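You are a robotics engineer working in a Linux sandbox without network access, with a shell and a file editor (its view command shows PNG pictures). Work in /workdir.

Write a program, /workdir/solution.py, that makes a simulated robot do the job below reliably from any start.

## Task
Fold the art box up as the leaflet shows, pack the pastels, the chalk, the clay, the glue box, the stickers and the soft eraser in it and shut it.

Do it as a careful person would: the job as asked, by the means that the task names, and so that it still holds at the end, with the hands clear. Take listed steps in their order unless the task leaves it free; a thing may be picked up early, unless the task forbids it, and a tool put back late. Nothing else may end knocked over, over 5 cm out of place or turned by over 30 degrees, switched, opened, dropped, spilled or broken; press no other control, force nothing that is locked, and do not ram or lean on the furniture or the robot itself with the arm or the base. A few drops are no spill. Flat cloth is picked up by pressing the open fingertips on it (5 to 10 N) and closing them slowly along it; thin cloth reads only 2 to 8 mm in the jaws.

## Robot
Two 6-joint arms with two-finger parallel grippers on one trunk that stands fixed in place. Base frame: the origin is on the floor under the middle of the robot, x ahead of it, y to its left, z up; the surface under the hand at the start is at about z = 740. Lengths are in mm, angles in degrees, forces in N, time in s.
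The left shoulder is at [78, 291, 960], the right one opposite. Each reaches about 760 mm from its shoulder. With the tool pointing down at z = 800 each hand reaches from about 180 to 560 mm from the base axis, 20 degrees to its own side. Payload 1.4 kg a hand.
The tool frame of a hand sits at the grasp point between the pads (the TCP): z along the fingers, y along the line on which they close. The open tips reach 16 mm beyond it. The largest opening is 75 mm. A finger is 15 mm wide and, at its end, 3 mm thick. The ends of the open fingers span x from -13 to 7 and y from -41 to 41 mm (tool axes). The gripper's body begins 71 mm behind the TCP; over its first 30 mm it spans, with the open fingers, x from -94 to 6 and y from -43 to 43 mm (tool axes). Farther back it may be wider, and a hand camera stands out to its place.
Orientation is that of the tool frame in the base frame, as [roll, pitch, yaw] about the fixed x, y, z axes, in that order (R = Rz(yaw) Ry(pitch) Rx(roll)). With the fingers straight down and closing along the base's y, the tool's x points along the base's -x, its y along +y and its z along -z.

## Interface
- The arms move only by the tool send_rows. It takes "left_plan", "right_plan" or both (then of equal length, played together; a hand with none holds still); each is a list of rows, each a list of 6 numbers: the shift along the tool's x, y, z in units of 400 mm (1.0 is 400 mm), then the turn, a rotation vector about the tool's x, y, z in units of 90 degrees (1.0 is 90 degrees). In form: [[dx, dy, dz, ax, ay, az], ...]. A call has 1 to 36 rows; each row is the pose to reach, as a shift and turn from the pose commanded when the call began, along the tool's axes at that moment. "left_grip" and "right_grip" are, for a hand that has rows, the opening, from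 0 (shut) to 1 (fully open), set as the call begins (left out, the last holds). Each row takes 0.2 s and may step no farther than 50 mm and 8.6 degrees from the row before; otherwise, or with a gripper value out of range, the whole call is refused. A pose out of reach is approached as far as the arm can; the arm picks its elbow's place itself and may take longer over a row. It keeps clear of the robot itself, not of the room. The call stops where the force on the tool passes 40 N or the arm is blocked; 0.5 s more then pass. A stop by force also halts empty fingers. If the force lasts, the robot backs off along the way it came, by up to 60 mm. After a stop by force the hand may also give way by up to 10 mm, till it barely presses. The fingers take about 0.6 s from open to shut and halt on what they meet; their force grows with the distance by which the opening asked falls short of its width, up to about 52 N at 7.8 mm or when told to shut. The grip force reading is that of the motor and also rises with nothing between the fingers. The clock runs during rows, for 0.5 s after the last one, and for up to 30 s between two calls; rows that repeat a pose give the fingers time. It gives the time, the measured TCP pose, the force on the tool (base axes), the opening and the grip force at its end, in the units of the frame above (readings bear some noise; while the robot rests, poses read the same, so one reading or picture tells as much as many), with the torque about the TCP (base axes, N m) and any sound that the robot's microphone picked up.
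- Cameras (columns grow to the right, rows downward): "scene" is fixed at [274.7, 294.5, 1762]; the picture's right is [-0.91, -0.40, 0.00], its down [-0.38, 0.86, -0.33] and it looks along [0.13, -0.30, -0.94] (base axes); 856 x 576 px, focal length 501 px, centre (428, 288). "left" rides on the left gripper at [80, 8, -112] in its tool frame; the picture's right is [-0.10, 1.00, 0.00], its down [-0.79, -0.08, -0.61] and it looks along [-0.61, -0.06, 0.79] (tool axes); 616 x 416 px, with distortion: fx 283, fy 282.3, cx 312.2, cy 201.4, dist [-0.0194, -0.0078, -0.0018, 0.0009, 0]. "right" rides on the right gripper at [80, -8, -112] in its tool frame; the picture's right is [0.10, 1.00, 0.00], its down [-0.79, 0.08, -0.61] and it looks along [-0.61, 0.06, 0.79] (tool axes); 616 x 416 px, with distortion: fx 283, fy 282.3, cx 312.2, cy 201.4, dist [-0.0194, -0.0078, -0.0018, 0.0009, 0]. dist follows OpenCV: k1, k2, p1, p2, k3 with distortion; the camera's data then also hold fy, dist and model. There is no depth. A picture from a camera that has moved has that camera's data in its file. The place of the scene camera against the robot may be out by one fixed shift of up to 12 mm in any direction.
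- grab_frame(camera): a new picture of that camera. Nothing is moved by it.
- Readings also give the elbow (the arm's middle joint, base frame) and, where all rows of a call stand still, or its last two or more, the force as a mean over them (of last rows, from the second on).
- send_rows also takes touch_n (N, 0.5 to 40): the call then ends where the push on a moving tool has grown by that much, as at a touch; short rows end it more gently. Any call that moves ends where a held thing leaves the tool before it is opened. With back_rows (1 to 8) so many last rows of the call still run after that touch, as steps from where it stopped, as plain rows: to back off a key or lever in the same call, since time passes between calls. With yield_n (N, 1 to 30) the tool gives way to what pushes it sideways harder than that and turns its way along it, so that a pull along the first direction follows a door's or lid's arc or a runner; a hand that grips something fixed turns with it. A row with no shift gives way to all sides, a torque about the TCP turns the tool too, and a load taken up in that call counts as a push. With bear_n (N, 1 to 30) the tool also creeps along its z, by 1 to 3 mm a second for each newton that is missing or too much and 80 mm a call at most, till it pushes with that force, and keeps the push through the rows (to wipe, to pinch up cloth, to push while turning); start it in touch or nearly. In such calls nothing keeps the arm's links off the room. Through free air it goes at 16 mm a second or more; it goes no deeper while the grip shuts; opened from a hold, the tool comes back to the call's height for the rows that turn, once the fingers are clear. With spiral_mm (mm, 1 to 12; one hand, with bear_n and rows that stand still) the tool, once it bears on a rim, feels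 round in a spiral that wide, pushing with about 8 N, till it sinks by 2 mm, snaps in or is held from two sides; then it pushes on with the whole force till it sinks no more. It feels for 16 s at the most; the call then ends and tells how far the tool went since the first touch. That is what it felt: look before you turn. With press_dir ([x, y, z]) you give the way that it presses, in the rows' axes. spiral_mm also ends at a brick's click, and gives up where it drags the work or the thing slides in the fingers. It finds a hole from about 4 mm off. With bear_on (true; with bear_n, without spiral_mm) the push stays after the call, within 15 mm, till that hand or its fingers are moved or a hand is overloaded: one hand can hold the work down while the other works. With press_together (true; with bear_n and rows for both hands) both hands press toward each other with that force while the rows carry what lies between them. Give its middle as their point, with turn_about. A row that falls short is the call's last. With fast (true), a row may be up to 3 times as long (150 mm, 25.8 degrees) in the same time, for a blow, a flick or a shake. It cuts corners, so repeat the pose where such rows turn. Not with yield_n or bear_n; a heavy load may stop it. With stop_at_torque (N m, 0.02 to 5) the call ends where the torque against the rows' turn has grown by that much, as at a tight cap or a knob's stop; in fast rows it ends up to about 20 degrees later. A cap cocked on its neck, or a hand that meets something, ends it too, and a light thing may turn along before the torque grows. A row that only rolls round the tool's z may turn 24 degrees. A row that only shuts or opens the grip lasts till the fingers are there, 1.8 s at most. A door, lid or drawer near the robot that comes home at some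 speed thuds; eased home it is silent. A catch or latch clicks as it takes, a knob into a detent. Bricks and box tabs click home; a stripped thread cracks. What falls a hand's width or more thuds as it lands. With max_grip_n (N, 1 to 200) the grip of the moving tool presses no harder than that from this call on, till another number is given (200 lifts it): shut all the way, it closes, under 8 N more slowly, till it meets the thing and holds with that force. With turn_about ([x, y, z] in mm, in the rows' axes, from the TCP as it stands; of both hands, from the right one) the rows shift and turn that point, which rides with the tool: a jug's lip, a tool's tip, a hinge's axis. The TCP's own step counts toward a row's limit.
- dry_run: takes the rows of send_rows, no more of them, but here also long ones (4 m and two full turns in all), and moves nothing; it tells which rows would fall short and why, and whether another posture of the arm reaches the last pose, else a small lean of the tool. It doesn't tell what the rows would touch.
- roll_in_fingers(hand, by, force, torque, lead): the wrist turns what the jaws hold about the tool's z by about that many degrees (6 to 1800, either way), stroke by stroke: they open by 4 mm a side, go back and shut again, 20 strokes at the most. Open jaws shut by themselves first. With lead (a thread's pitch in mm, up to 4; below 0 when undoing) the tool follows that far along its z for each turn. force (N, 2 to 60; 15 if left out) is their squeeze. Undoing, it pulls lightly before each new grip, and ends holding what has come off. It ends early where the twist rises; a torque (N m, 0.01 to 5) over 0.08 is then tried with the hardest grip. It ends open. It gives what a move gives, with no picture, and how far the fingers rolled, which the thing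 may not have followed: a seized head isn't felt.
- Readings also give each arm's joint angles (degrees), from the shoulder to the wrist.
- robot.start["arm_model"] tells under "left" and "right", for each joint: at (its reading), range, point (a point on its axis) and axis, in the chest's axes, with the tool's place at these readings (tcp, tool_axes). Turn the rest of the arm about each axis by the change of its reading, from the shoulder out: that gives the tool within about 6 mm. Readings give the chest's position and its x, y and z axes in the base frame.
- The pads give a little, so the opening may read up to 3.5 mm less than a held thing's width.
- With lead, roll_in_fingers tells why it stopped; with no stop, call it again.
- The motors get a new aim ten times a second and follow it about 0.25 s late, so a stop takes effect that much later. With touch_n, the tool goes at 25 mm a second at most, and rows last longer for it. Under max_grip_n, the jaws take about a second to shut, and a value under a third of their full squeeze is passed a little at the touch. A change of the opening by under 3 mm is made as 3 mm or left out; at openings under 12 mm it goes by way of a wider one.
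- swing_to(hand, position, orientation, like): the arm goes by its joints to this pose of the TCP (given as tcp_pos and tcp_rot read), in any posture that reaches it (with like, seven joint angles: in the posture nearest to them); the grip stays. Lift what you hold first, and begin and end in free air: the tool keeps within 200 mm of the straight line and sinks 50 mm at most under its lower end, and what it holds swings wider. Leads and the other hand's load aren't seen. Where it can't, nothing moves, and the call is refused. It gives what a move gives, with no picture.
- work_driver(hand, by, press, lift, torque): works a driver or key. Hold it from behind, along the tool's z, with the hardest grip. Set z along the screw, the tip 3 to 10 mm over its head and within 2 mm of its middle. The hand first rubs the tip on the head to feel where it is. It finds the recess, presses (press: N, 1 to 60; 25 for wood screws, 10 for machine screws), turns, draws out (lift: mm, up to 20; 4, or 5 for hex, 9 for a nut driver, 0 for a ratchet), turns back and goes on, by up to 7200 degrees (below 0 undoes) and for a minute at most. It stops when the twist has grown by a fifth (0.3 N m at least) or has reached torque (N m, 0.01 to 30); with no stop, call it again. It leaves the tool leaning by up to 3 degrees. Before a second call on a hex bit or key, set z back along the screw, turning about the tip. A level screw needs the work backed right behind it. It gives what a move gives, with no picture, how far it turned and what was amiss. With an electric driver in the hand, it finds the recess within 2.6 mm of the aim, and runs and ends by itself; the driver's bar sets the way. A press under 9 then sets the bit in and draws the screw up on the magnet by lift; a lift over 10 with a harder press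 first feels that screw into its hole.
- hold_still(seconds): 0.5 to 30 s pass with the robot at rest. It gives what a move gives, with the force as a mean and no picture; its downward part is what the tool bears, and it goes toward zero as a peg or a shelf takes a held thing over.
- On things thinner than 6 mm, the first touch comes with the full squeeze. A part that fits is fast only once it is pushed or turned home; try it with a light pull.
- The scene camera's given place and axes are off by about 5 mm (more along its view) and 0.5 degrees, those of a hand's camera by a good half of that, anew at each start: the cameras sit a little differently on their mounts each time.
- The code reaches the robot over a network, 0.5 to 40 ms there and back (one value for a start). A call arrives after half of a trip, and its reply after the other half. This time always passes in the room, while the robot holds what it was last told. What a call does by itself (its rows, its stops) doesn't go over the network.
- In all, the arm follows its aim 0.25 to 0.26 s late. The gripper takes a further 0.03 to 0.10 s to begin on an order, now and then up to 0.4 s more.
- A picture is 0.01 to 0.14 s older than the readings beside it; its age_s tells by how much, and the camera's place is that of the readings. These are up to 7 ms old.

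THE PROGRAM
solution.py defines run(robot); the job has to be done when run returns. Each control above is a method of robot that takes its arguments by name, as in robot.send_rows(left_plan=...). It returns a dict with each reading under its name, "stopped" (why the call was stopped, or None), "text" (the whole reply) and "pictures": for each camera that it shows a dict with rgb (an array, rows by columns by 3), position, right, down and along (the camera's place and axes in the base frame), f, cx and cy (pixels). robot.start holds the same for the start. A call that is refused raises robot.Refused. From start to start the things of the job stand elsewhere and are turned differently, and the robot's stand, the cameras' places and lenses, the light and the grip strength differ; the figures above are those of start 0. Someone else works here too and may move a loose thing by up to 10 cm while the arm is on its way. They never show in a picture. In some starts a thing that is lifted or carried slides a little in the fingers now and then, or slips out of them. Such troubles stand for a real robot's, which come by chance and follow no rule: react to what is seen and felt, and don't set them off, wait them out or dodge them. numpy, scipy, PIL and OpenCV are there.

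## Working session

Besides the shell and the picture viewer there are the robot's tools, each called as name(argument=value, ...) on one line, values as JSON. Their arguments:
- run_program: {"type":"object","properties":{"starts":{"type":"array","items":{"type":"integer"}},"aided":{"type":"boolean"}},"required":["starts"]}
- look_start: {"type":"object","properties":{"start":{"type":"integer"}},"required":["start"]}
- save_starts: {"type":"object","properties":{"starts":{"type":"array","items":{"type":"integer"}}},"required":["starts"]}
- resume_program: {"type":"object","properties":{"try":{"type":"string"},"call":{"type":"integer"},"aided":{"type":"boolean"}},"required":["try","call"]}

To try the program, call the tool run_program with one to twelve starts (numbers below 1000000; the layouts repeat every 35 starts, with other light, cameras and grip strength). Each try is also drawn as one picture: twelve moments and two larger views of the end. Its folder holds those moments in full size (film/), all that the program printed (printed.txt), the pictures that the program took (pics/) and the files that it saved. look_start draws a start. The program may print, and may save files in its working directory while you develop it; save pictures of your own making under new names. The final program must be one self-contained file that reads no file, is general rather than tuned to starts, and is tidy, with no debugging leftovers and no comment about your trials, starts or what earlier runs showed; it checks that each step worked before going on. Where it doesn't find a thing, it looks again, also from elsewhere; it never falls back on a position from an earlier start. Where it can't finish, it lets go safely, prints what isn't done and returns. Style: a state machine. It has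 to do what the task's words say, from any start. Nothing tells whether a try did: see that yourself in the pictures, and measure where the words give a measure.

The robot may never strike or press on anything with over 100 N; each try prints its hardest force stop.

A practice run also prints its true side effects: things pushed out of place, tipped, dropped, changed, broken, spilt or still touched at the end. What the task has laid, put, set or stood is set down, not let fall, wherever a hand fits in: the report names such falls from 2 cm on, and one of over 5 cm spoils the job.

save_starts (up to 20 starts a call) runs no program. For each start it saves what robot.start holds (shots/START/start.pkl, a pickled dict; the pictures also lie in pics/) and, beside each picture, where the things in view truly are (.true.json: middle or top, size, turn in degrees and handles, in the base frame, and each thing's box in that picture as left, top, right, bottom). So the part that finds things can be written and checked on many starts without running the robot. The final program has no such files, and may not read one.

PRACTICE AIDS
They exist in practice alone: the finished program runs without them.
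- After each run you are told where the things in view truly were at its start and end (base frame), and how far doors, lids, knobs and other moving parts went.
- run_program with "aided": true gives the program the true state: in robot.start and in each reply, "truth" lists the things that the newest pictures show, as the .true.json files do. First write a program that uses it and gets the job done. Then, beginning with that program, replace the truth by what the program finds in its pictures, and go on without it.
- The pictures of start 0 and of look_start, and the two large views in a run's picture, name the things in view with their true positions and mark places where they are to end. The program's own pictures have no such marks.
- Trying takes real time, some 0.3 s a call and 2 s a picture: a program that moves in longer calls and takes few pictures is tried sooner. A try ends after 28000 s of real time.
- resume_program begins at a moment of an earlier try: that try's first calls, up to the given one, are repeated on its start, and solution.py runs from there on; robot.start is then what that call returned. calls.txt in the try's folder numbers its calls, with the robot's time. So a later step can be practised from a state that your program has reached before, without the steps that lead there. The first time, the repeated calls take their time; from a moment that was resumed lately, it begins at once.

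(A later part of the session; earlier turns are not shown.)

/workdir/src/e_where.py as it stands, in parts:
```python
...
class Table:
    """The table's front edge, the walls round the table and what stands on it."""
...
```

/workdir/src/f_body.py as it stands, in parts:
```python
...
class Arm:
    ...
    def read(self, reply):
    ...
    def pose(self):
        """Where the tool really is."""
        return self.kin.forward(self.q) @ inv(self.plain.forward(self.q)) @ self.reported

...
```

```bash
cd /workdir && cat src/d_view.py src/e_track.py
```

```text
# ---------------------------------------------------------------- pictures

# A hue is (log red / green, log blue / green). All but the wood's own are taken relative to the table's wood.
WOOD_HUE, CARD_HUE = np.array([0.21, -0.34]), np.array([-0.2, 0.29])


def twist(v):
    """The motion of a small shift and a turn in degrees."""
    return pose(v[:3], rotv(np.radians(v[3:])))


def untwist(T):
    return np.r_[T[:3, 3], np.degrees(logr(T[:3, :3]))]


def sample(image, pixels):
    """An image's values at a grid of places between its pixels."""
    return cv2.remap(image, pixels.astype(np.float32), None, cv2.INTER_LINEAR, borderMode=cv2.BORDER_CONSTANT)


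def reflected(picture):
    """A picture and its camera's data as they would be in the mirrored room."""
    flip, rgb = np.array([1, -1, 1]), picture['rgb'][:, ::-1]
    return {**picture, 'rgb': rgb, 'cx': rgb.shape[1] - 1 - picture['cx'], 'position': picture['position'] * flip,
            'along': picture['along'] * flip, 'right': -picture['right'] * flip,
            'dist': picture.get('dist', np.zeros(5)) * [1, 1, 1, -1, 1]}


class Camera:
    """A camera, what its given place is off by, and the hue that wood has in its pictures."""

    def __init__(self, name, arm=None):
        self.name, self.arm, self.mount, self.wood = name, arm, np.zeros(6), None
        self.wobble = np.repeat([1.5, 0.35] if arm else [0.7, 0.05], 3)  # how far off a single picture may be


class View:
    """A picture, the pose that it was taken from, and which of its pixels are not hidden by the robot."""

    def __init__(self, camera, picture, balls):
        self.camera, self.q = camera, camera.arm and camera.arm.q
        self.given = pose(picture['position'], aim(picture['along'], picture['right']))
        self.focal = np.array([picture['f'], picture.get('fy', picture['f'])])
        self.centre, self.distortion = np.array([picture['cx'], picture['cy']]), picture.get('dist', np.zeros(5))
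        self.pose = self.expected()
        rgb = np.ascontiguousarray(picture['rgb'], np.float32)
        self.blue = cv2.GaussianBlur(rgb[..., 2], (0, 0), 0.7)
        red, self.light, blue = cv2.split(np.log(cv2.GaussianBlur(rgb, (0, 0), 1) + 4))
        self.hue = cv2.merge([red - self.light, blue - self.light])
        self.free = self.clear_of(*balls)
        if camera.wood is None:
            camera.wood, hues = WOOD_HUE, self.hue[::3, ::3][self.free[::3, ::3] > 0]
            for radius in (0.15, 0.12, 0.1, 0.08, 0.06):
                near = hues[np.linalg.norm(hues - camera.wood, axis=1) < radius]
                camera.wood = np.median(near, 0) if len(near) else camera.wood
        self.hue -= camera.wood
        self.card, self.wood = self.like(CARD_HUE, 0.3), self.like((0, 0), 0.15)
        self.light -= np.median(np.r_[self.light[::4, ::4][self.wood[::4, ::4] > 0.9], 4.8])
        self.lit_card = self.card * np.clip(self.light / 0.15 + 1, 0, 1)

    def expected(self, mount=None, kin=None):
        """The camera's pose by the calibration."""
        arm, T = self.camera.arm, self.given @ twist(self.camera.mount if mount is None else mount)
        return T if arm is None else (kin or arm.kin).forward(self.q) @ inv(arm.plain.forward(self.q)) @ T

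    def like(self, hue, reach):
        """For each pixel 1 if it has this hue, falling to 0 at reach from it."""
        return np.clip(1.5 - 1.5 * cv2.magnitude(*cv2.split(self.hue - np.float32(hue))) / reach, 0, 1)

    def project(self, points):
        """The pixels of points; far outside the picture for what is behind the camera."""
        x, y, z = np.moveaxis(app(inv(self.pose), points), -1, 0)
        x, y = np.where(z > 20, x / np.maximum(z, 20), 9), y / np.maximum(z, 20)
        k1, k2, p1, p2, k3 = self.distortion
        r = np.minimum(x * x + y * y, 3)
        gain = 1 + r * (k1 + r * (k2 + r * k3))
        bent = x * gain + 2 * p1 * x * y + p2 * (r + 2 * x * x), y * gain + p1 * (r + 2 * y * y) + 2 * p2 * x * y
        return np.stack(bent, -1) * self.focal + self.centre

    def clear_of(self, centres, radii):
        """1 for the pixels that show neither these balls, nor the dark parts next to them, nor the trunk."""
        hidden = np.zeros(self.blue.shape, np.uint8)
        hulls = self.project(centres[:, None] + np.where(radii > 30, 1.3 * radii, radii)[:, None, None] * SPHERE)
        for hull in hulls[app(inv(self.pose), centres)[:, 2] - radii > 20]:
            cv2.fillConvexPoly(hidden, cv2.convexHull(hull.astype(np.int32)), 1)
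        if self.camera.arm:
            dark = self.light < np.median(self.light[hidden > 0]) + 0.45
            hidden |= cv2.morphologyEx(cv2.dilate(hidden, np.ones((61, 61))) & dark, cv2.MORPH_OPEN, np.ones((5, 5)))
        slab = self.project(np.array(list(itertools.product(*TRUNK.T))))
        if np.abs(slab).max() < 2000:
            cv2.fillConvexPoly(hidden, cv2.convexHull(slab.astype(np.int32)), 1)
        hidden = cv2.morphologyEx(hidden, cv2.MORPH_CLOSE, np.ones((13, 13)))
        return cv2.erode(1 - hidden, np.ones((7, 7)), borderValue=0).astype(np.float32)

    def steps_across(self, pixels, normals, radius, outline=False):
        """How strong an edge of card there is at each whole pixel within radius along each normal.

        With outline, only edges count that have something else than card beyond them.
        """
        line = pixels[:, None] + np.arange(-radius - 4, radius + 5)[:, None] * normals[:, None]
        along = normals[:, None, ::-1] * [1.5, -1.5]
        blue = (sample(self.blue, line - along) + sample(self.blue, line) + sample(self.blue, line + along)) / 3
        card, free = sample(self.card, line), sample(self.free, line)
        drop = (blue[:, 2:-4] - blue[:, 4:-2]) / (np.maximum(blue[:, :-6], blue[:, 6:]) + 10)
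        if outline:
            drop = np.maximum(drop, 0) * np.clip(1.3 - card[:, 6:], 0, 1)
        return np.maximum(drop, -0.7 * drop) * card[:, :-6] * free[:, :-6] * free[:, 6:]


SPHERE = unit([p for p in itertools.product((-1, 0, 1), repeat=3) if any(p)])


# ---------------------------------------------------------------- fitting the box to pictures

NAMES = list(PANELS)


def lineage(name):
    """A panel and those that it hangs on."""
    return [name] + (lineage(PANELS[name].parent) if PANELS[name].parent else [])


def rim_points():
    """Points round each panel: its number, their place and outward way, and the panel whose crease they lie on."""
    flat, rows = Box(np.eye(4)), []
    for number, (name, panel) in enumerate(PANELS.items()):
        for a, b in zip(panel.outline, np.roll(panel.outline, -1, 0)):
            length = np.linalg.norm(b - a)
            count, outward = int(length / 5.5), unit(b - a)[::-1] * [1, -1]
            for part in (np.arange(count) + 0.5) / max(count, 1):
                place = a + (b - a) * (2 + part * (length - 4)) / length
                beyond, crease = app(flat[name], [*place + 0.5 * outward, 0]), 0
                for other, neighbour in PANELS.items():
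                    joined = neighbour.parent == name or panel.parent == other
                    if joined and outside(neighbour.outline, app(inv(flat[other]), beyond)) < 0:
                        crease = max(number, NAMES.index(other))
                if name != 'inner' or outward[0] < 0.9 or not 36 < abs(place[1]) < 78:  # the tabs are left out
                    rows.append((number, *place, 0, *outward, 0, crease))
    rows = np.array(rows)
    return rows[:, 0].astype(int), rows[:, 1:4], rows[:, 4:7], rows[:, 7].astype(int)


def half_planes(outline):
    outward = unit(np.roll(outline, -1, 0) - outline)[:, ::-1] * [1, -1]
    return np.resize(np.c_[outward, (outward * outline).sum(1)], (6, 3))


RIM_PANEL, RIM_PLACE, RIM_OUTWARD, RIM_CREASE = rim_points()
HALF_PLANES = np.array([half_planes(panel.outline) for panel in PANELS.values()])
CARRIES = {name: np.array([name in lineage(other) for other in NAMES]) for name in NAMES}
Edges = namedtuple('Edges', 'panel points pixels normals')


def visible_edges(box, view, panels=CARRIES['floor']):
    """The points on the rims of these panels that the picture should show as edges."""
    frames, eye = np.array([box[name] for name in NAMES]), view.pose[:3, 3]
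    folded = np.array([True] + [abs(box.angles[name]) > 25 for name in NAMES[1:]])
    eyes = np.einsum('kij,ki->kj', frames[:, :3, :3], eye - frames[:, :3, 3])
    chosen = folded[RIM_CREASE] & panels[RIM_PANEL]
    panel = RIM_PANEL[chosen]
    R, face = frames[panel, :3, :3], np.sign(eyes[panel, 2:]) * [0, 0, CARD / 2]
    points = np.einsum('nij,nj->ni', R, RIM_PLACE[chosen] + face) + frames[panel, :3, 3]
    outward = np.einsum('nij,nj->ni', R, RIM_OUTWARD[chosen])
    pixels = view.project(points)
    along = view.project(points + np.cross(outward, R[:, :, 2])) - pixels
    normals = unit(along[:, ::-1] * [1, -1] + 1e-9)
    normals *= np.sign((normals * (view.project(points + outward) - pixels)).sum(1, keepdims=True))
    seen = sample(view.free, np.r_[pixels, [[-9, -9]]][None])[0, :-1] > 0.5
    seen &= np.abs(eyes[panel, 2]) > 0.08 * np.linalg.norm(points - eye, axis=1)
    panel, points, pixels, normals = panel[seen], points[seen], pixels[seen], normals[seen]
    local = (points - frames[:, None, :3, 3]) @ frames[:, :3, :3]
    behind = local[..., 2] * np.sign(eyes[:, 2:]) < -0.5
    part = np.where(behind, local[..., 2], 0) / np.where(behind, local[..., 2] - eyes[:, 2:], 1)
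    crossing = local[..., :2] + part[..., None] * (eyes[:, None, :2] - local[..., :2])
    covered = (crossing @ np.swapaxes(HALF_PLANES[..., :2], 1, 2) - HALF_PLANES[:, None, :, 2]).max(-1) < 1.5
    seen = ~(behind & covered).any(0)
    return Edges(panel[seen], points[seen], pixels[seen], normals[seen])


def support(box, views, panels=CARRIES['floor'], radius=2):
    """How many points of these panels' rims lie on edges in the pictures, and how many should."""
    found = count = 0
    for view in views:
        edges = visible_edges(box, view, panels)
        if len(edges.panel):
            strength = view.steps_across(edges.pixels, edges.normals, radius).max(1)
            found, count = found + (strength ** 2 / (strength ** 2 + 0.06 ** 2)).sum(), count + len(strength)
    return found, count


def match(view, edges, radius, outline=False):
    """How far along its normal each point is from the likeliest edge, and how sure that edge is."""
    strength = view.steps_across(edges.pixels, edges.normals, radius, outline)
    before, here, after = strength[:, :-2], strength[:, 1:-1], strength[:, 2:]
    sure = here ** 2 / (here ** 2 + 0.08 ** 2) * (here >= before) * (here > after)
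    best = np.argmax(sure * np.exp(-0.7 * (np.arange(-radius, radius + 1) / radius) ** 2), 1)
    before, here, after, sure = (a[np.arange(len(best)), best] for a in (before, here, after, sure))
    return best - radius + 0.5 * (before - after) / np.minimum(before - 2 * here + after, -1e-6) * (sure > 0), sure


def rates(view, edges, T):
    """How fast each point moves along its normal as it is shifted along and turned about the axes of T."""
    shifts = np.stack([((view.project(edges.points + 0.1 * axis) - edges.pixels) * edges.normals).sum(1) / 0.1
                       for axis in T[:3, :3].T], 1)
    return np.c_[shifts, np.radians(np.cross(app(inv(T), edges.points), shifts))]


Fit = namedtuple('Fit', 'box spread information')


def refine(box, views, spread, radii, wobble=None, panels=CARRIES['floor'], outline=False):
    """Moves the box, its creases and the views till the edges agree.

    spread gives how far off the floor (six values) and each crease may be, and the fit tells what is left of that.
    """
    creases = [name for name in spread if name != 'floor']
    first = 6 + len(creases)
    sigmas = np.r_[spread.get('floor', np.full(6, 1e-3)), [spread[name] for name in creases],
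                   np.ravel([view.camera.wobble if wobble is None else wobble for view in views])]
    prior, moved, information = np.diag(1 / sigmas ** 2), np.zeros(len(sigmas)), 0
    for radius in radii:
        slopes, errors, weights = [np.zeros((0, len(sigmas)))], [[]], [[]]
        for k, view in enumerate(views):
            edges = visible_edges(box, view, panels)
            if len(edges.panel):
                slope = np.zeros((len(edges.panel), len(sigmas)))
                slope[:, :6] = rates(view, edges, box.floor)
                for j, name in enumerate(creases):
                    slope[:, 6 + j] = -rates(view, edges, box[name])[:, 4] * CARRIES[name][edges.panel]
                slope[:, first + 6 * k:first + 6 * k + 6] = -rates(view, edges, view.pose)
                error, sure = match(view, edges, radius, outline)
                slopes, errors, weights = slopes + [slope], errors + [error], weights + [sure]
        slope, error, weight = np.vstack(slopes), np.concatenate(errors), np.concatenate(weights)
        step = np.zeros(len(sigmas))
        for scale in np.geomspace(radius, max(radius / 5, 0.7), 6):
            trust = weight / (1 + ((error - slope @ step) / scale) ** 2) ** 1.5 / (2 + scale ** 2)
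            information = slope.T @ (slope * trust[:, None])
            step = np.linalg.solve(information + prior, slope.T @ (trust * error) - prior @ moved)
        moved += step
        box = box.but(box.floor @ twist(step[:6]), **{name: box.angles[name] + step[6 + j] for j, name in enumerate(creases)})
        for view, shift in zip(views, step[first:].reshape(-1, 6)):
            view.pose = view.pose @ twist(shift)
    left = np.sqrt(np.diag(np.linalg.inv(information + prior)))
    return Fit(box, {'floor': left[:6], **dict(zip(creases, left[6:]))}, information)


def seek(box, views, crease, low, high):
    """The box with a crease at the angle between low and high that the pictures bear out best."""
    def score(angle):
        found, count = support(box.but(**{crease: angle}), views, CARRIES[crease], radius=4)
        return found - 0.55 * count - 0.1 * abs(angle - box.angles[crease])

    return box.but(**{crease: max(np.arange(low, high + 1, 2 if crease in ('back', 'lid') else 4.0), key=score)})


ON_TABLE, IN_HAND = np.array([5, 5, 0.3, 0.2, 0.2, 2]), np.array([4, 4, 3, 3, 1.5, 2])


def track(box, views, ranges, doubt):
    """Fits the box to new pictures. The creases in ranges may be anywhere in them, and the floor is off by doubt."""
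    known = ~np.any([CARRIES[name] for name in ranges] + [np.zeros(len(NAMES), bool)], 0)
    box = refine(box, views, {'floor': doubt}, (14, 10, 7, 5, 3), panels=known).box
    for name in ranges:
        box = seek(box, views, name, *ranges[name])
    spread = {name: 6 if name in ranges else 1.5 for name in NAMES[1:] if name in ranges or box.angles[name]}
    return refine(box, views, {'floor': doubt / 2, **spread}, (6, 4, 3, 2))


def swivel(box, view, most):
    """The turn of a view's camera that best puts card within the flat blank's outline and wood beyond it, and its score."""
    frames = np.array([box[name] for name in NAMES])[RIM_PANEL]
    inner, outer = (np.einsum('nij,nj->ni', frames[:, :3, :3], RIM_PLACE + way * RIM_OUTWARD) + frames[:, :3, 3]
                    for way in (-10, 10))
    rim = np.flatnonzero(box.room(outer, 0) > 4)[::2]
    angles = np.array(list(itertools.product(np.linspace(-most, most, 13), repeat=3)))
    turns = Rotation.from_rotvec(angles, degrees=True).as_matrix()
    evidence = cv2.GaussianBlur((view.lit_card - view.wood) * view.free, (0, 0), 2)
    inner, outer = (sample(evidence, view.project(app(view.pose, app(inv(view.pose), points[rim]) @ turns)))
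                    for points in (inner, outer))
    scores = (np.minimum(inner, -outer) + np.minimum(inner, 0)).sum(1) - 3 * ((angles / most) ** 2).sum(1)
    return pose(R=turns[scores.argmax()]), scores.max()


HAND_MOUNT_DOUBT, SCENE_MOUNT_DOUBT = np.repeat([2, 0.3], 3), np.repeat([8, 0.5], 3)
ARM_DOUBT = np.array([0.7, 0.6, 0.6, 3.5, 2.5, 3, 2, 3.5, 2, 0.3, 0.4])


def calibrate(box, views, doubt):
    """Fits the arms' errors, the cameras' mounts and the flat blank's place to pictures of the blank.

    doubt is how many degrees off the views may be.
    """
    sightings = []
    for view in views:
        view.pose = view.expected()
        view.pose = view.pose @ swivel(box, view, doubt)[0]
        fit = refine(box, [view], {}, (20, 14, 9, 6, 4, 2, 2), np.repeat([20, 3], 3), outline=True)
        found, count = support(box, [view], radius=1)
        if found > max(25, 0.65 * count):
            spread = np.linalg.inv(fit.information[6:, 6:] + 1e-4 * np.eye(6)) + np.diag(view.camera.wobble ** 2) / 2
            sightings.append((view, inv(box.floor) @ view.pose, np.linalg.cholesky(np.linalg.inv(spread)).T))
    cameras = list(dict.fromkeys(view.camera for view in views))
    sigmas = np.ravel([np.r_[HAND_MOUNT_DOUBT if camera.arm else SCENE_MOUNT_DOUBT, ARM_DOUBT] for camera in cameras])

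    def unpack(x):
        return {camera: (row[:6], camera.arm and Kinematics(camera.arm.side, row[6:]))
                for camera, row in zip(cameras, x[3:].reshape(len(cameras), -1))}

    def misses(x):
        floor, values = on_table(*x[:3]), unpack(x)
        rows = [root @ untwist(inv(floor @ seen) @ view.expected(*values[view.camera])) for view, seen, root in sightings]
        return np.concatenate([row / (1 + row @ row / 30) ** 0.35 for row in rows] + [x[3:] / sigmas, (x[:3] - start[:3]) / 50])

    start = np.r_[box.floor[:2, 3], yaw_of(box.floor),
                  np.ravel([np.r_[camera.mount, camera.arm.kin.errors if camera.arm else 0 * ARM_DOUBT] for camera in cameras])]
    x = optimize.least_squares(misses, start, max_nfev=12).x
    for camera, (camera.mount, kin) in unpack(x).items():
        if camera.arm:
            camera.arm.kin = kin
    for view in views:
        view.pose = view.expected()
    return box.but(on_table(*x[:3])), [view for view, _, _ in sightings]
```

```bash
cd /workdir && cat src/e_where.py; cat dev/harness2.py dev/mk2.py dev/fake.py dev/all.py dev/show.py dev/lib.py dev/mock.py dev/save.sh
```

```text
# ---------------------------------------------------------------- finding things on the table

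CELL = 4
GRID = np.stack(np.meshgrid(np.arange(40, 900, CELL), np.arange(-820, 820, CELL), indexing='ij'), -1).astype(float)
Thing = namedtuple('Thing', 'size hue')
THINGS = {
    'pastels': Thing((92, 54, 17), (0.08, 0.8)),
    'glue box': Thing((72, 40, 20), (-0.85, 0.29)),
    'stickers': Thing((50, 50, 20), (-0.03, -0.74)),
    'chalk': Thing((85, 36, 21), (-0.62, 0.7)),
    'clay': Thing((75, 30, 18), (0.36, -0.36)),
    'soft eraser': Thing((60, 26, 16), (0.3, 0.45)),
}


class Block(namedtuple('Block', 'pose size')):
    """A solid with square corners."""

    def room(self, centres, radii):
        beyond = np.abs(app(inv(self.pose), centres)) - np.asarray(self.size) / 2
        return np.linalg.norm(np.maximum(beyond, 0), axis=-1) + np.minimum(beyond.max(-1), 0) - radii

    def corners(self):
        return app(self.pose, np.array(list(itertools.product((-0.5, 0.5), repeat=3))) * self.size)


def from_above(views, images, height=0):
    """For each cell of the table: the images' mean value there, and how many of the views see it."""
    total = seen = 0
    for view, image in zip(views, images):
        points = np.dstack([GRID, np.full(GRID.shape[:2], TABLE + height)])
        pixels, steep = view.project(points), np.clip(-4 * unit(points - view.pose[:3, 3])[..., 2] - 0.6, 0, 1)
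        total, seen = total + steep * sample(image * view.free, pixels), seen + steep * sample(view.free, pixels)
    return (total / (seen + 0.3)).astype(np.float32), seen


def footprint(box, margin=0):
    """The cells that lie under the box or within margin of it."""
    cells = np.zeros(GRID.shape[:2], np.uint8)
    for name in NAMES:
        corners = (box.corners(name)[:, :2] - GRID[0, 0]) / CELL
        cv2.fillConvexPoly(cells, np.round(corners[:, ::-1]).astype(np.int32), 1)
    return ndimage.distance_transform_edt(1 - cells) * CELL <= margin


def blank_guesses(views):
    """The places that look like card of the flat blank's shape amid wood, the likeliest first."""
    middle, half, boxes = np.array(GRID.shape[:2]) // 2, 100, []
    shape = Box(on_table(*GRID[tuple(middle)], 0))
    inner, outer = (footprint(shape, margin)[tuple(slice(k - half, k + half + 1) for k in middle)] for margin in (0, 30))
    kernel = (inner / inner.sum() - (outer ^ inner) / (outer ^ inner).sum()).astype(np.float32)
    for names in (['scene'], ['left'], ['right'], ['scene', 'left', 'right']):
        some = [view for view in views if view.camera.name in names]
        evidence, guesses = from_above(some, [view.lit_card - view.wood for view in some])[0], []
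        for yaw in range(-180, 180, 4):
            turned = cv2.warpAffine(kernel, cv2.getRotationMatrix2D((half, half), yaw, 1), kernel.shape)
            score = cv2.filter2D(evidence, -1, turned, borderType=cv2.BORDER_CONSTANT) * (GRID[..., 0] < 650)
            guesses.append((score.max(), *GRID.reshape(-1, 2)[score.argmax()], yaw))
        best = max(guesses)
        reverse = max(guess for guess in guesses if abs(wrap(guess[3] - best[3])) > 120)
        boxes += [Box(on_table(*guess[1:])) for guess in (best, reverse)]
    return sorted(boxes, key=lambda box: -sum(max(swivel(box, view, 10)[1], 0) for view in views))


def find_blank(views):
    """The flat blank, with the cameras calibrated on it; None if the pictures do not bear out any guess."""
    for box in blank_guesses(views)[:4]:
        for view in views:
            view.camera.mount = np.zeros(6)
            if view.camera.arm:
                view.camera.arm.kin = Kinematics(view.camera.arm.side, 0 * ARM_DOUBT)
        for doubt in (10, 6, 3):
            box, sighted = calibrate(box, views, doubt)
        if len(sighted) > 0.6 * len(views):
            return box
    return None


class Table:
    """The table's front edge, the walls round the table and what stands on it."""
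    LEAN = 0.3  # how far the leaflet leans back for each mm of its height

    def __init__(self, views, blank, things):
        wood, seen = from_above(views, [view.wood for view in views])
        known = footprint(blank, 12)
        for block in things:
            known |= block.room(np.dstack([GRID, np.full(known.shape, block.pose[2, 3])]), 0) < 25
        votes = np.where(known, 0, (wood - 0.55) * np.minimum(seen, 2))
        self.pose = self.front_edge(votes, blank)
        x, y = np.moveaxis(app(inv(self.pose), np.dstack([GRID, 0 * seen]))[..., :2], -1, 0)
        bare = ndimage.binary_opening((wood * seen > 0.6) | (wood > 0.5) | known, np.ones((3, 3))) & (x > 0)
        parts = ndimage.label(bare)[0]
        bare = parts == np.bincount(parts[parts > 0]).argmax()
        self.walls = []
        for across, normal in ((x, (1, 0, 0)), (y, (0, 1, 0)), (-y, (0, -1, 0))):
            end = np.percentile(across[bare], 99.9)
            beyond = (across > end + 10) & (across < end + 40) & (x > 0) & (seen > 0.5)
            if beyond.sum() > 100:
                self.walls.append((self.pose[:3, :3] @ normal, end + self.pose[:3, 3] @ self.pose[:3, :3] @ normal))
        clutter = ndimage.binary_opening(~bare & (x > 60) & (seen > 0.5), np.ones((9, 9)))
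        self.clearance = (ndimage.distance_transform_edt(~clutter) * CELL).astype(np.float32)
        self.bare = bare

    @staticmethod
    def front_edge(votes, blank):
        """The frame on the line that best parts wood from what lies before it, with x into the table."""
        near = (np.linalg.norm(GRID - blank.floor[:2, 3], axis=-1) < 520) & (votes != 0)
        best = -np.inf, None
        for yaw in np.arange(-70, 70, 0.5):
            depth = (GRID[near] - blank.floor[:2, 3]) @ [cos(yaw), sin(yaw)]
            sums = np.histogram(depth, np.arange(-400, 1, 2), weights=votes[near])[0]
            score = sums[::-1].cumsum()[::-1] - sums.cumsum()
            if score.max() > best[0]:
                best = score.max(), pose([*blank.floor[:2, 3], TABLE], Rz(yaw)) @ pose([2 * score.argmax() - 399, 0, 0])
        return best[1]

    def depth(self, points):
        """How far behind the front edge each point lies."""
        return (points[..., :2] - self.pose[:2, 3]) @ self.pose[:2, 0]

    def room(self, centres, radii):
        cells = np.clip(np.round((centres[..., :2] - GRID[0, 0]) / CELL).astype(int), 0, np.array(GRID.shape[:2]) - 1)
        room = self.clearance[cells[..., 0], cells[..., 1]] + self.LEAN * np.clip(centres[..., 2] - radii - TABLE, 0, 100)
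        for normal, end in self.walls:
            room = np.minimum(room, end - centres @ normal)
        return room - radii


COMPASS = np.stack([cos(np.arange(0, 360, 15)), sin(np.arange(0, 360, 15))])


def coloured(view, name):
    """1 for the pixels that have a thing's own colour, full or washed out."""
    hue = np.float32(THINGS[name].hue)
    reach = min(0.55 * np.linalg.norm(hue), 0.55 * np.linalg.norm(hue - CARD_HUE) + 0.05, 0.4)
    return (view.like(hue, reach) + view.like(0.65 * hue, 0.45 * reach) > 0).astype(np.float32) * view.free


def silhouette(view, mask, point, length):
    """How far the patches of colour round a point reach in each direction, and where they are not cut off."""
    scale = view.focal[0] / np.linalg.norm(point - view.pose[:3, 3])
    size = int(6 * scale) // 2 * 2 + 3
    patches = cv2.morphologyEx(cv2.morphologyEx(mask, cv2.MORPH_CLOSE, np.ones((size, size))), cv2.MORPH_OPEN, np.ones((3, 3)))
    _, labels, stats, middles = cv2.connectedComponentsWithStats(patches.astype(np.uint8))
    areas = stats[:, 4] / scale ** 2
    near = (np.linalg.norm(middles - view.project(point), axis=1) < (length / 2 + 10) * scale) & (areas > 60) & (areas < 9000)
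    if areas[near].sum() < 500:
        return None
    pixels = np.argwhere(near[labels])[:, ::-1]
    reaches = pixels @ COMPASS
    cut = cv2.erode(view.free, np.ones((7, 7)))[pixels[:, 1], pixels[:, 0]] < 0.5
    whole = reaches[cut].max(0, initial=-np.inf) < reaches.max(0) - 10 * scale
    return view, reaches.max(0), whole, scale


def find_thing(name, views, where=True, level=0):
    """A thing that lies at a level over the table, in one of the cells where; None if it is not seen clearly."""
    size, masks = THINGS[name].size, [coloured(view, name) for view in views]
    share = from_above(views, masks, level + size[2] / 2)[0]
    score = (cv2.GaussianBlur(share, (0, 0), 12 / CELL) - cv2.GaussianBlur(share, (0, 0), 45 / CELL)
             - 3 * cv2.dilate(np.maximum(cv2.blur(share, (30, 30)) - 0.45, 0), np.ones((41, 41)))) * where
    point = np.r_[GRID.reshape(-1, 2)[score.argmax()], TABLE + level + size[2] / 2]
    shapes = [silhouette(view, mask, point, size[0]) for view, mask in zip(views, masks)]
    shapes = [shape for shape in shapes if shape and shape[2].sum() > 6]
    if score.max() < 0.12 or max((whole.sum() for _, _, whole, _ in shapes), default=0) < 15:
        return None

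    def lying(x, size):
        return Block(pose([*x[:2], TABLE + level + size[2] / 2], Rz(x[2])), size)

    def misses(x, size):
        corners = lying(x, size).corners()
        gaps = [((view.project(corners) @ COMPASS).max(0) - reach, whole, scale) for view, reach, whole, scale in shapes]
        return np.concatenate([gap[whole] / (0.5 + scale) for gap, whole, scale in gaps])

    best = np.inf, None
    for order, doubt in (((0, 1, 2), 1), ((0, 2, 1), 2), ((1, 2, 0), 2)):
        faces = tuple(size[k] for k in order)
        yaw = min(range(0, 180, 15), key=lambda yaw: np.abs(misses([*point[:2], yaw], faces)).sum())
        fit = optimize.least_squares(misses, [*point[:2], yaw], loss='cauchy', f_scale=2, args=(faces,), max_nfev=25)
        miss = doubt * np.minimum(np.abs(fit.fun), 6).mean()
        if miss < best[0]:
            best = miss, lying(fit.x, faces)
    return best[1] if best[0] < 3.2 else None
"""development only: truth-based look, checkpoints, snapshots"""
from lib import *
import re,glob,os,json,traceback
CAL25={'left':[0.24,0.26,0.29,-0.64,1.06,-2.56],'right':[0.29,-0.18,0.8,-1.46,0.75,2.89]}
LOG=[None]
def log(*a):
    if LOG[0] is None: LOG[0]=open('log.txt','w')
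    print(*a,file=LOG[0],flush=True)
NAME={'art box':'floor','art box left side':'near','art box right side':'far','art box left front ear':'near_front_ear','art box right front ear':'far_front_ear',
'art box left back ear':'near_back_ear','art box right back ear':'far_back_ear','art box front wall':'front','art box wall top':'top','art box inner wall':'inner','art box back wall':'back',
'art box lid':'lid','art box lid flap':'flap','art box left lid wing':'near_wing','art box right lid wing':'far_wing'}
SHORT={n:''.join(w[0] for w in n.split('_')) if '_' in n else n for n in PANELS}
class Count:
    def __init__(s,r,n): s.r=r; s.n=n; s.last=n; s.start=r.start; s.Refused=r.Refused
    def __getattr__(s,k):
        f=getattr(s.r,k)
        def g(**a):
            o=f(**a); s.n+=1
            if k!='grab_frame': s.last=s.n
            return o
        return g
def floor_from(T,prev):
    b=T.get('art box')
    if not b: return prev
    B=on_table(*b['centre'][:2],b['yaw']); P=[((0,0),b['centre'][:2])]
    if b['tilt']>2: return None
    for n,t in T.items():
        k=NAME.get(n)
        if k in('near','far','front','back'): P.append((PANELS[k].hinge,t['pivot'][:2]))
        if k=='lid' and 'art box back wall' in T: P.append(((0,86.6+53.1*cos(T['art box back wall']['now'])),t['pivot'][:2]))
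        if k=='flap' and 'art box back wall' in T and 'art box lid' in T:
            a=T['art box back wall']['now']; P.append(((0,86.6+53.1*cos(a)+163.1*cos(a+T['art box lid']['now'])),t['pivot'][:2]))
    if len(P)<3: return B
    a=np.array([complex(*p[0]) for p in P]); c=np.array([complex(*p[1]) for p in P]); z=np.sum((c-c.mean())*np.conj(a-a.mean())); z/=abs(z); o=c.mean()-z*a.mean()
    return on_table(o.real,o.imag,np.degrees(np.angle(z)))
def mirror_truth(T,m):
    if m==1 or not T: return T or []
    out=[]
    for t in T:
        t=dict(t); t['name']=t['name'].replace('left','@').replace('right','left').replace('@','right')
        for k in ('centre','pivot'):
            if k in t: t[k]=[t[k][0],-t[k][1],t[k][2]]
        if 'yaw' in t: t['yaw']=wrap(180-t['yaw'])
        out.append(t)
    return out
class Dev:
    log=staticmethod(log); mock=False
    def note(s,r):
        super().note(r); s.t=r['time_s']
        extra=[l for l in r.get('text','').split('\n') if l and not re.match(r'(left|right)_[a-z_ ]+: |chest|time_s|(left|right) joints allow',l)]
        if extra: log('   >>',extra)
        return r
    def go(s,paths,openings=(),**k):
        for a,p in paths.items():
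            m=s.margin(a,[x.pose for x in steps(p)],dict(openings).get(a,a.opening),skip=PANELS).min()
            if m<3: log('  CLOSE',a.side,round(m),app(inv(s.box.floor)@steps(p)[-1].pose,TIP))
        return super().go(paths,openings,**k)
    def play(s,commands,*a,**k):
        super().play(commands,*a,**k)
        for arm in commands:
            g=gap(arm.command,arm.reported)
            if not s.mock and g[0]>15 and not s.touching(arm): log('  OFF',arm.side,g,'call',s.robot.n,arm.q,arm.plain.inverse(arm.command)[0])
    def touching(s,arm): return gap(arm.goal,arm.pose)[0]<12
    def route(s,a,*k):
        r=super().route(a,*k)
        if r[1]<0: log('  route',a.side,round(r[1]))
        return r
    def snap(s,tag,views=None,note=''):
        if s.mock: return
        views=views or [s.see(c) for c in (s.scene,s.left.camera,s.right.camera)]
        seen={t['name']:t for v in views for t in v.raw['truth']}; ims=[]
        for v in views:
            im=np.ascontiguousarray(v.raw['pic']['rgb'][:,:,::-1]); px=visible_edges(s.box,v).pixels if note else np.zeros((0,2))
            if not v.camera.arm:
                p=app(s.box.floor,[0,50,30]); u=v.project(p); k=v.focal[0]/np.linalg.norm(p-v.pose[:3,3])*1.0
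                im=cv2.warpAffine(im,np.array([[1/k,0,308-u[0]/k],[0,1/k,208-u[1]/k]]),(616,416),flags=cv2.INTER_CUBIC); px=(px-u)/k+[308,208]
            for p in px: cv2.circle(im,tuple((p*16).astype(int)),14,(0,0,255),-1,cv2.LINE_AA,4)
            ims.append(im)
        im=np.hstack(ims); cv2.putText(im,f'{s.n} {tag}',(5,25),0,.8,(0,0,255),2); cv2.imwrite(f'snap_{s.n:02d}.png',im)
        ang={NAME[n]:t['now'] for n,t in seen.items() if 'now' in t and n in NAME}; b=seen.get('art box'); Bt=floor_from(seen,None)
        if note: pickle.dump(dict(raw=[v.raw for v in views],before=s.before,box=s.box,cal={c.name:(c.mount,c.wood,c.arm and c.arm.kin.errors) for c in (s.scene,s.left.camera,s.right.camera)}),open(f'snap_{s.n:02d}.pkl','wb'))
        e='' if Bt is None else untwist(inv(s.shift@Bt)@s.box.floor)[[0,1,5]]
        log('SNAP',s.n,tag,note,s.box.floor[:2,3].round(),round(yaw_of(s.box.floor)),'err',e,'tilt',b and b['tilt'],' '.join(f"{SHORT[n]}={v:.0f}"+(f"/{ang[n]:.0f}" if n in ang and abs(ang[n]-v)>2.5 else '' if n in ang else '?') for n,v in s.box.angles.items() if n in tag.split() or abs(ang.get(n,v)-v)>2.5)); s.n+=1
    def look(s,*a,**k):
        if s.mock: return 1
        s.before=(s.box,a,k); r=super().look(*a,**k); s.snap(' '.join(k) or 'look',s.views,f'{r:.2f}'); return r
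    def rep(s,tag,a,off=TIP):
        T=a.pose; B=s.box.floor; log(f'  {tag}: {a.side[0]} tip',app(inv(B)@T,off),'err',B[:3,:3].T@(app(T,off)-app(a.goal,off)),np.degrees(B[:3,:3].T@logr(T[:3,:3]@a.goal[:3,:3].T)),'F',B[:3,:3].T@a.force,'w',a.opening)
    def see(s,cam):
        balls=[a.kin.balls(a.q,a.opening) for a in (s.left,s.right)]; balls=[np.concatenate(p) for p in zip(*balls)]
        g=s.robot.grab_frame(camera=cam.name); p=g['pictures'][cam.name]; p=p if s.mirror==1 else reflected(p); v=View(cam,p,balls)
        v.raw=dict(cam=cam.arm.side if cam.arm else 'scene',pic=p,balls=balls,q=v.q,truth=mirror_truth(g.get('truth'),s.mirror),mirror=s.mirror,arms={a.side:(a.q,a.reported,a.command,a.opening) for a in (s.left,s.right)}); return v
    def record(s,views): pickle.dump([v.raw for v in views],open('views.pkl','wb'))
    def survey(s):
        r=super().survey()
        if r!='survey':
            import shots; n=int(os.getcwd().split('start')[-1]); T={t['name']:t for t in mirror_truth(list(shots.truth(n%35).values()),s.mirror)}; b=T['art box']; s.shift=s.box.floor@inv(floor_from(T,None))
            log('blank',s.box.floor[:2,3],round(yaw_of(s.box.floor),1),'err',s.box.floor[:2,3]-b['centre'][:2],round(wrap(yaw_of(s.box.floor)-b['yaw']),1),'offsets',s.left.kin.errors,s.right.kin.errors)
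            log('things',[(k[:4],(*(s.blocks[k].pose[:2,3]-T[k]['centre'][:2]).round().astype(int).tolist(),round(wrap(yaw_of(s.blocks[k].pose)-T[k]['yaw'],90 if k=='stickers' else 180)),s.blocks[k].size[2]) if k in s.blocks and k in T else k in s.blocks) for k in THINGS])
            log('table',s.table.pose[:2,3],round(yaw_of(s.table.pose),1),s.table.walls)
        return r
class DevJob(Dev,Job): pass
def launch(robot,stop=None,cls=DevJob):
    t=robot.start.get('time_s',0); ck=None; mock=type(robot).__name__=='Mock'
    if t>0:
        best=min(glob.glob('/workdir/runs/*/k2_*.pkl'),key=lambda f:(round(abs(float(f.split('_')[-1][:-4])-t),1),-os.path.getmtime(f)))
        ck=pickle.load(open(best,'rb')); log('resume',best,t)
    if ck is None:
        j=cls(Count(robot,0)); j.T={}; state=j.first
    else:
        j=cls.__new__(cls); j.__dict__.update(ck['d']); j.robot=Count(robot,ck['n']); state=ck['state']
    j.n=0; j.mock=mock; robot_job[0]=j
    try:
        while state and state!=stop:
            t0=time.process_time(); state=getattr(j,state)()
            if not mock: pickle.dump(dict(d={k:v for k,v in j.__dict__.items() if k not in('robot','views')},n=j.robot.last,state=state),open(f'k2_{state}_{j.t:.2f}.pkl','wb'))
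            log(f'== {state} at call {j.robot.last}, {j.t:.0f} s, cpu {time.process_time()-t0:.1f}')
    except Exception:
        log(''.join(traceback.format_exc().splitlines(True)[3:]))
        if mock: raise
robot_job=[None]
"""mk2.py stop [from] [run]: offline reach check from a checkpoint, then write the dev stub"""
import sys,os,glob,pickle,traceback
from harness2 import *
import shots
class Mock:
    Refused=Exception
    def __init__(s): s.start={}; s.t=0; s.w={}
    def swing_to(s,**k): return dict(stopped=None,text='',time_s=s.t)
    def send_rows(s,**k):
        r=dict(stopped=None,text='heard: click')
        for n in ('left','right'):
            if n+'_grip' in k: s.w[n]=max(k[n+'_grip']*75,2)
        s.t+=.2*len(k.get('left_plan') or k['right_plan'])+.5; r['time_s']=s.t; return r
class MockJob(DevJob):
    def note(s,r):
        if 'left_tcp_pos' in r: return super().note(r)
        for a in (s.left,s.right): a.q=a.kin.inverse(a.goal)[0]; a.reported=a.plain.forward(a.q); a.opening=s.robot.r.w.get(a.name,a.opening)
        s.t=r['time_s']; s.heard+='click'; return r
def brief(f='log.txt'): return ''.join(l for l in open(f) if not l.startswith('  ') or any(k in l for k in ('CLOSE','route')))
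if __name__=='__main__':
    stop=sys.argv[1] if len(sys.argv)>1 and sys.argv[1]!='-' else None
    open('/workdir/solution.py','w').write(f"import sys; sys.path.insert(0,'/workdir/dev')\nfrom harness2 import *\ndef run(robot): launch(robot,{stop!r})\n")
    if len(sys.argv)>2:
        m=Mock(); os.makedirs('/tmp/mock',exist_ok=True); os.chdir('/tmp/mock')
        f=max(glob.glob(f'/workdir/runs/{sys.argv[3] if len(sys.argv)>3 else ""}*/k2_{sys.argv[2]}_*.pkl'),key=os.path.getmtime); ck=pickle.load(open(f,'rb')); os.utime(f)
        print('resume',f.split('/')[3],'call',ck['n']); m.start['time_s']=m.t=ck['d']['t']
        try: launch(m,stop,MockJob); print(brief(),'mock ok')
        except Exception: print(open('log.txt').read()[-1500:])
"""a survey checkpoint for every layout from its start pictures and the truth -> /tmp/fake/S.pkl"""
from mk2 import *
os.makedirs('/tmp/fake',exist_ok=True)
for n in map(int,sys.argv[1:]):
    m=Mock(); m.start=shots.start(n); T=shots.truth(n); j=MockJob.__new__(MockJob); j.mock=True; Body.__init__(j,m)
    if cos(T['art box']['yaw'])<0: j.reset(-1)
    T={t['name']:t for t in mirror_truth(list(T.values()),j.mirror)}; box=Box(floor_from(T,None))
    balls=[np.concatenate(p) for p in zip(*[a.kin.balls(a.q,a.opening) for a in (j.left,j.right)])]
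    V=[View(c,m.start['pictures'][c.name] if j.mirror==1 else reflected(m.start['pictures'][c.name]),balls) for c in (j.scene,j.left.camera,j.right.camera)]
    for v in V:
        if v.camera.arm: v.pose=v.pose@swivel(box,v,8)[0]
        refine(box,[v],{},(20,14,9,6,4,2),np.repeat([8,3] if v.camera.arm else [8,.5],3),outline=True)
        f,c=support(box,[v]); v.good=not v.camera.arm or f>max(25,.6*c)
    for k in THINGS:
        if k in T: j.blocks[k]=Block(pose([*T[k]['centre'][:2],740+THINGS[k].size[2]/2],Rz(T[k]['yaw'])),THINGS[k].size)
    j.box=box; j.table=Table([v for v in V if v.good],box,list(j.blocks.values())); j.blocks['table']=j.table
    for a in (j.left,j.right): a.command=a.goal=pose([330,-300*a.kin.sign,960],FRONT_GRIP); a.q=a.kin.inverse(a.goal)[0]; a.reported=a.plain.forward(a.q); a.adrift=False
    print(n,[k for k in THINGS if k not in T],box.floor[:2,3].round(),round(yaw_of(box.floor)),j.table.pose[:2,3].round(),round(yaw_of(j.table.pose)),[(w[:2].round(1).tolist(),round(e)) for w,e in j.table.walls])
    pickle.dump({k:v for k,v in j.__dict__.items() if k!='robot'},open(f'/tmp/fake/{n}.pkl','wb'))
"""all.py stop [starts]: mock runs from the fake surveys"""
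from mk2 import *
import harness2,multiprocessing,io
def one(n):
    harness2.LOG[0]=io.StringIO(); j=MockJob.__new__(MockJob); j.__dict__.update(pickle.load(open(f'/tmp/fake/{n}.pkl','rb'))); j.robot=Count(Mock(),0); state='plan_work'; t=time.process_time()
    try:
        while state and state!=sys.argv[1]: log(f'[{state}]'); state=getattr(j,state)()
    except Trouble as e: log('FAIL',e)
    except Exception: log(traceback.format_exc()[-700:])
    L=[l.strip() for l in harness2.LOG[0].getvalue().split('\n') if l and (not l.startswith('  ') or 'CLOSE' in l and int(l.split()[2])<0 or 'route' in l and int(l.split()[2])<-8)]
    return f'{n} ({time.process_time()-t:.0f}s) '+' '.join(l for l,m in zip(L,L[1:]+['[']) if not(l[0]=='[' and m[0]=='['))
with multiprocessing.Pool(2) as p:
    for r in p.imap(one,[int(a) for a in sys.argv[2:]] or range(35)): print(r,flush=True)
import sys,glob,cv2,numpy as np,os
d=sorted(glob.glob('/workdir/runs/*'),key=lambda p:int(os.path.basename(p).split('_')[0]))[-1]
a=sys.argv[1:]
if a and not a[0].isdigit(): d=glob.glob('/workdir/runs/'+a[0][1:]+'*')[0]; a=a[1:]
f=sorted(glob.glob(d+'/snap_*.png'))
if a: f=[f[int(i)] for i in a]
ims=[cv2.imread(x) for x in f]
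if ims:
    w=max(i.shape[1] for i in ims); per=max(1,1900//w); ims=[np.pad(i,((0,0),(0,w-i.shape[1]),(0,0))) for i in ims]
    while len(ims)%per: ims.append(ims[0]*0)
    m=np.vstack([np.hstack(ims[i:i+per]) for i in range(0,len(ims),per)]); s=min(1,1500/m.shape[1],1600/m.shape[0])
    cv2.imwrite('/tmp/a.png',cv2.resize(m,None,fx=s,fy=s,interpolation=cv2.INTER_AREA))
if not a: print(open(d+'/log.txt').read())
"""development: all source parts in one namespace"""
import glob as _g, pickle, time
for _f in sorted(_g.glob('/workdir/src/*.py')): exec(compile(open(_f).read(),_f,'exec'))
np.set_printoptions(precision=1,suppress=True,linewidth=200)
from base import *
import sys,json,importlib,os
class Mock:
    class Refused(Exception): pass
    def __init__(s,n):
        s.start=pickle.load(open(f'/workdir/shots/{n}/start.pkl','rb')); s.truth=json.load(open(f'/workdir/shots/{n}/pics/000_scene.true.json'))['things']
        s.start['truth']=s.truth; s.r=dict(s.start); s.r['text']=''
        s.T={h:pose(s.start[h+'_tcp_pos'],rpy(s.start[h+'_tcp_rot'])) for h in('left','right')}; s.K={h:Kin(s.start,h) for h in s.T}
    def rep(s):
        for h,T in s.T.items():
            q,m=s.K[h].ik(T); s.r[h+'_tcp_pos']=T[:3,3]; s.r[h+'_tcp_rot']=torpy(T[:3,:3]); s.r[h+'_joint angles']=np.insert(q,2,0)
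        return dict(s.r)
    def swing_to(s,hand,position,orientation,like=None): s.T[hand]=pose(position,rpy(orientation)); return s.rep()
    def send_rows(s,**k):
        for h in s.T:
            if h+'_plan' in k:
                for r in k[h+'_plan']:
                    G=s.T[h]@pose(np.array(r[:3])*400,rotv(np.array(r[3:])*np.pi/2)); q,m=s.K[h].ik(G)
                    if m<0: print('row out of reach',h,q)
                if h+'_grip' in k: s.r[h+'_grip_width']=k[h+'_grip']*75
                s.T[h]=G; s.r['time_s']+=len(k[h+'_plan'])*.2
        return s.rep()
    def hold_still(s,seconds): return s.rep()
    def grab_frame(s,camera): return dict(pictures=s.start['pictures'],truth=s.truth)
if __name__=='__main__':
    os.makedirs('/tmp/mock',exist_ok=True); os.chdir('/tmp/mock')
    try: importlib.import_module(sys.argv[1]).run(Mock(int(sys.argv[2]) if len(sys.argv)>2 else 25)); print('mock ok')
    except Exception as e:
        import traceback; print(''.join(traceback.format_exc().splitlines(True)[3:7])); print(open('log.txt').read()[-300:])
    open('/workdir/solution.py','w').write(f"import sys; sys.path.insert(0,'/workdir/dev')\nfrom {sys.argv[1]} import run\n")
#!/bin/sh
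cd /workdir; tar czf bak/$(date +%d_%H%M).tgz src dev/*.py
```

View /workdir/start0/pics/000_scene.png

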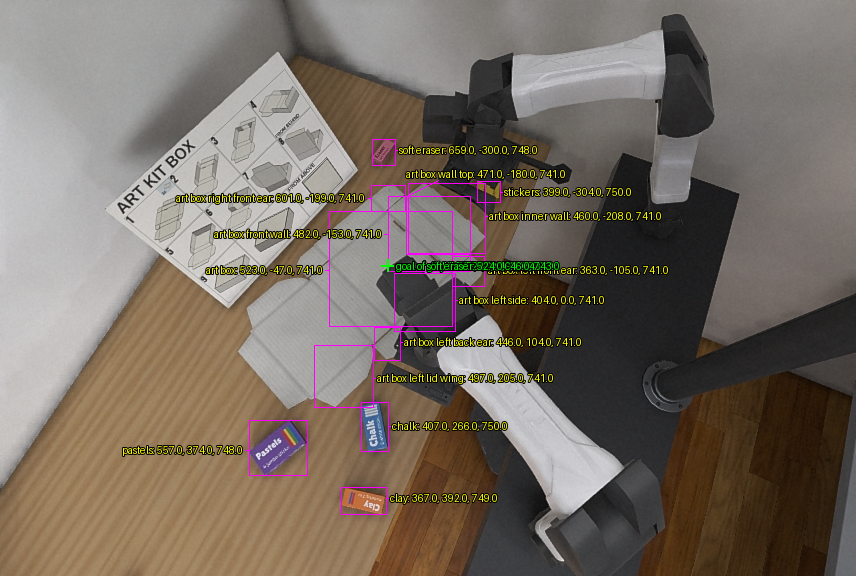

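```bash
cd /workdir && sh dev/save.sh && cd dev && python3 - <<'E'
import re
s=open('fake.py').read()
s=s.replace("    j.box=box; j.table=","""    if n not in (4,7):
        def fe(votes,blank):
            near=(np.linalg.norm(GRID-blank.floor[:2,3],axis=-1)<520)&(votes!=0)
            sc={e:votes[near][GRID[near][:,0]>e].sum()-votes[near][GRID[near][:,0]<=e].sum() for e in (205,255,305,355)}
            return pose([max(sc,key=sc.get),0,740])
        Table.front_edge=staticmethod(fe)
    else: Table.front_edge=staticmethod(FE)
    j.box=box; j.table=""").replace("for n in map","FE=Table.front_edge\nfor n in map")
open('fake.py','w').write(s)
E
python3 fake.py $(seq 0 34) 2>&1 | cut -c1-170
```

```text
0 [] [523. -47.] -22 [305.   0.] 0 [([0.0, -1.0], 472)]
1 [] [451. -93.] -18 [255.   0.] 0 [([0.0, 1.0], 800), ([0.0, -1.0], 476)]
2 [] [399. -88.] 6 [255.   0.] 0 [([0.0, 1.0], 736), ([0.0, -1.0], 520)]
3 [] [386. -65.] 33 [205.   0.] 0 [([0.0, 1.0], 788), ([0.0, -1.0], 472)]
4 [] [ 420. -366.] -38 [ 264. -253.] -36 [([0.8, -0.6], 964), ([0.6, 0.8], 822), ([-0.6, -0.8], 445)]
5 [] [386. -16.] 12 [205.   0.] 0 [([0.0, -1.0], 424)]
6 [] [364. -77.] -25 [205.   0.] 0 [([0.0, -1.0], 472)]
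7 [] [ 358. -341.] -66 [ 229. -223.] -42 [([0.7, -0.7], 987), ([-0.7, -0.7], 407)]
8 [] [410.  90.] 28 [205.   0.] 0 [([0.0, 1.0], 576), ([0.0, -1.0], 664)]
9 [] [484. -66.] -26 [305.   0.] 0 [([0.0, -1.0], 476)]
10 [] [ 413. -158.] 36 [205.   0.] 0 [([0.0, 1.0], 796), ([0.0, -1.0], 580)]
11 [] [ 510. -111.] -23 [305.   0.] 0 [([0.0, 1.0], 760), ([0.0, -1.0], 472)]
12 [] [472. -49.] 26 [255.   0.] 0 [([0.0, 1.0], 760), ([0.0, -1.0], 472)]
13 [] [ 450. -109.] 5 [305.   0.] 0 [([0.0, 1.0], 768), ([0.0, -1.0], 524)]
14 [] [403.  -8.] 13 [255.   0.] 0 [([0.0, -1.0], 472)]
15 [] [398. -75.] 10 [255.   0.] 0 [([0.0, 1.0], 768), ([0.0, -1.0], 472)]
16 [] [ 413. -116.] 26 [255.   0.] 0 [([0.0, -1.0], 524)]
17 [] [388. -19.] 33 [205.   0.] 0 [([0.0, -1.0], 476)]
18 [] [391.  58.] 0 [255.   0.] 0 [([0.0, -1.0], 424)]
19 [] [ 503. -105.] -13 [305.   0.] 0 [([0.0, -1.0], 576)]
20 [] [ 421. -136.] -25 [255.   0.] 0 [([0.0, -1.0], 524)]
21 [] [ 521. -101.] 13 [255.   0.] 0 [([0.0, -1.0], 528)]
22 [] [367. -99.] 20 [205.   0.] 0 [([0.0, 1.0], 664), ([0.0, -1.0], 576)]
23 [] [ 450. -146.] -5 [255.   0.] 0 [([0.0, -1.0], 528)]
24 [] [ 503. -173.] -14 [355.   0.] 0 [([0.0, -1.0], 576)]
25 [] [ 461. -111.] -1 [255.   0.] 0 [([0.0, 1.0], 776), ([0.0, -1.0], 524)]
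26 [] [413. -97.] 5 [205.   0.] 0 [([0.0, -1.0], 476)]
27 [] [ 442. -141.] -20 [255.   0.] 0 [([0.0, 1.0], 804), ([0.0, -1.0], 528)]
28 [] [542. -69.] 32 [305.   0.] 0 [([0.0, 1.0], 800), ([0.0, -1.0], 476)]
29 [] [463. -37.] 22 [305.   0.] 0 [([0.0, -1.0], 472)]
30 [] [480. -93.] 0 [255.   0.] 0 [([0.0, 1.0], 528)]
31 [] [499. -80.] -20 [305.   0.] 0 [([0.0, 1.0], 776), ([0.0, -1.0], 476)]
32 [] [430.  37.] 26 [255.   0.] 0 [([0.0, -1.0], 424)]
33 [] [ 446. -127.] 5 [355.   0.] 0 [([0.0, 1.0], 660), ([0.0, -1.0], 572)]
34 [] [525.  17.] 25 [355.   0.] 0 [([0.0, -1.0], 424)]
```

```bash
cd /workdir/dev && time python3 all.py raise_lid 25 1 0 2>&1 | cut -c1-1500
```

```text
25 (3s) [plan_work] work 5.5 [ 400. -108.] -10 ['stickers'] [front_ears] plan 12 [ 400. -108.] -10 [ -0.2  -0.  -10. ] [ 6.2 -7.9 -0.1] plan -37 [ 400. -108.] -10 [-1.4 -2.  -9.7] [-6.  -7.6  2.5] plan 12 [ 400. -108.] -10 [ 1.9 -2.  -9.6] [-6.3  7.3 -2.7] [back_ears] plan 13 [ 400. -108.] -10 [ 0.  -5.  -8.7] [ 0.   8.7 -5. ] plan 7 [ 370. -105.] 10 [ 0.  -5.  -8.7] [ 0.   8.7 -5. ]
1 (2s) [plan_work] work 11.8 [415. -92.] -20 [] [hook_side] FAIL a pose is out of reach of the left arm
0 (2s) [plan_work] work 7.0 [460. -76.] -30 [] [hook_side] FAIL a pose is out of reach of the left arm
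real	0m4.179s
user	0m6.794s
sys	0m0.146s
```

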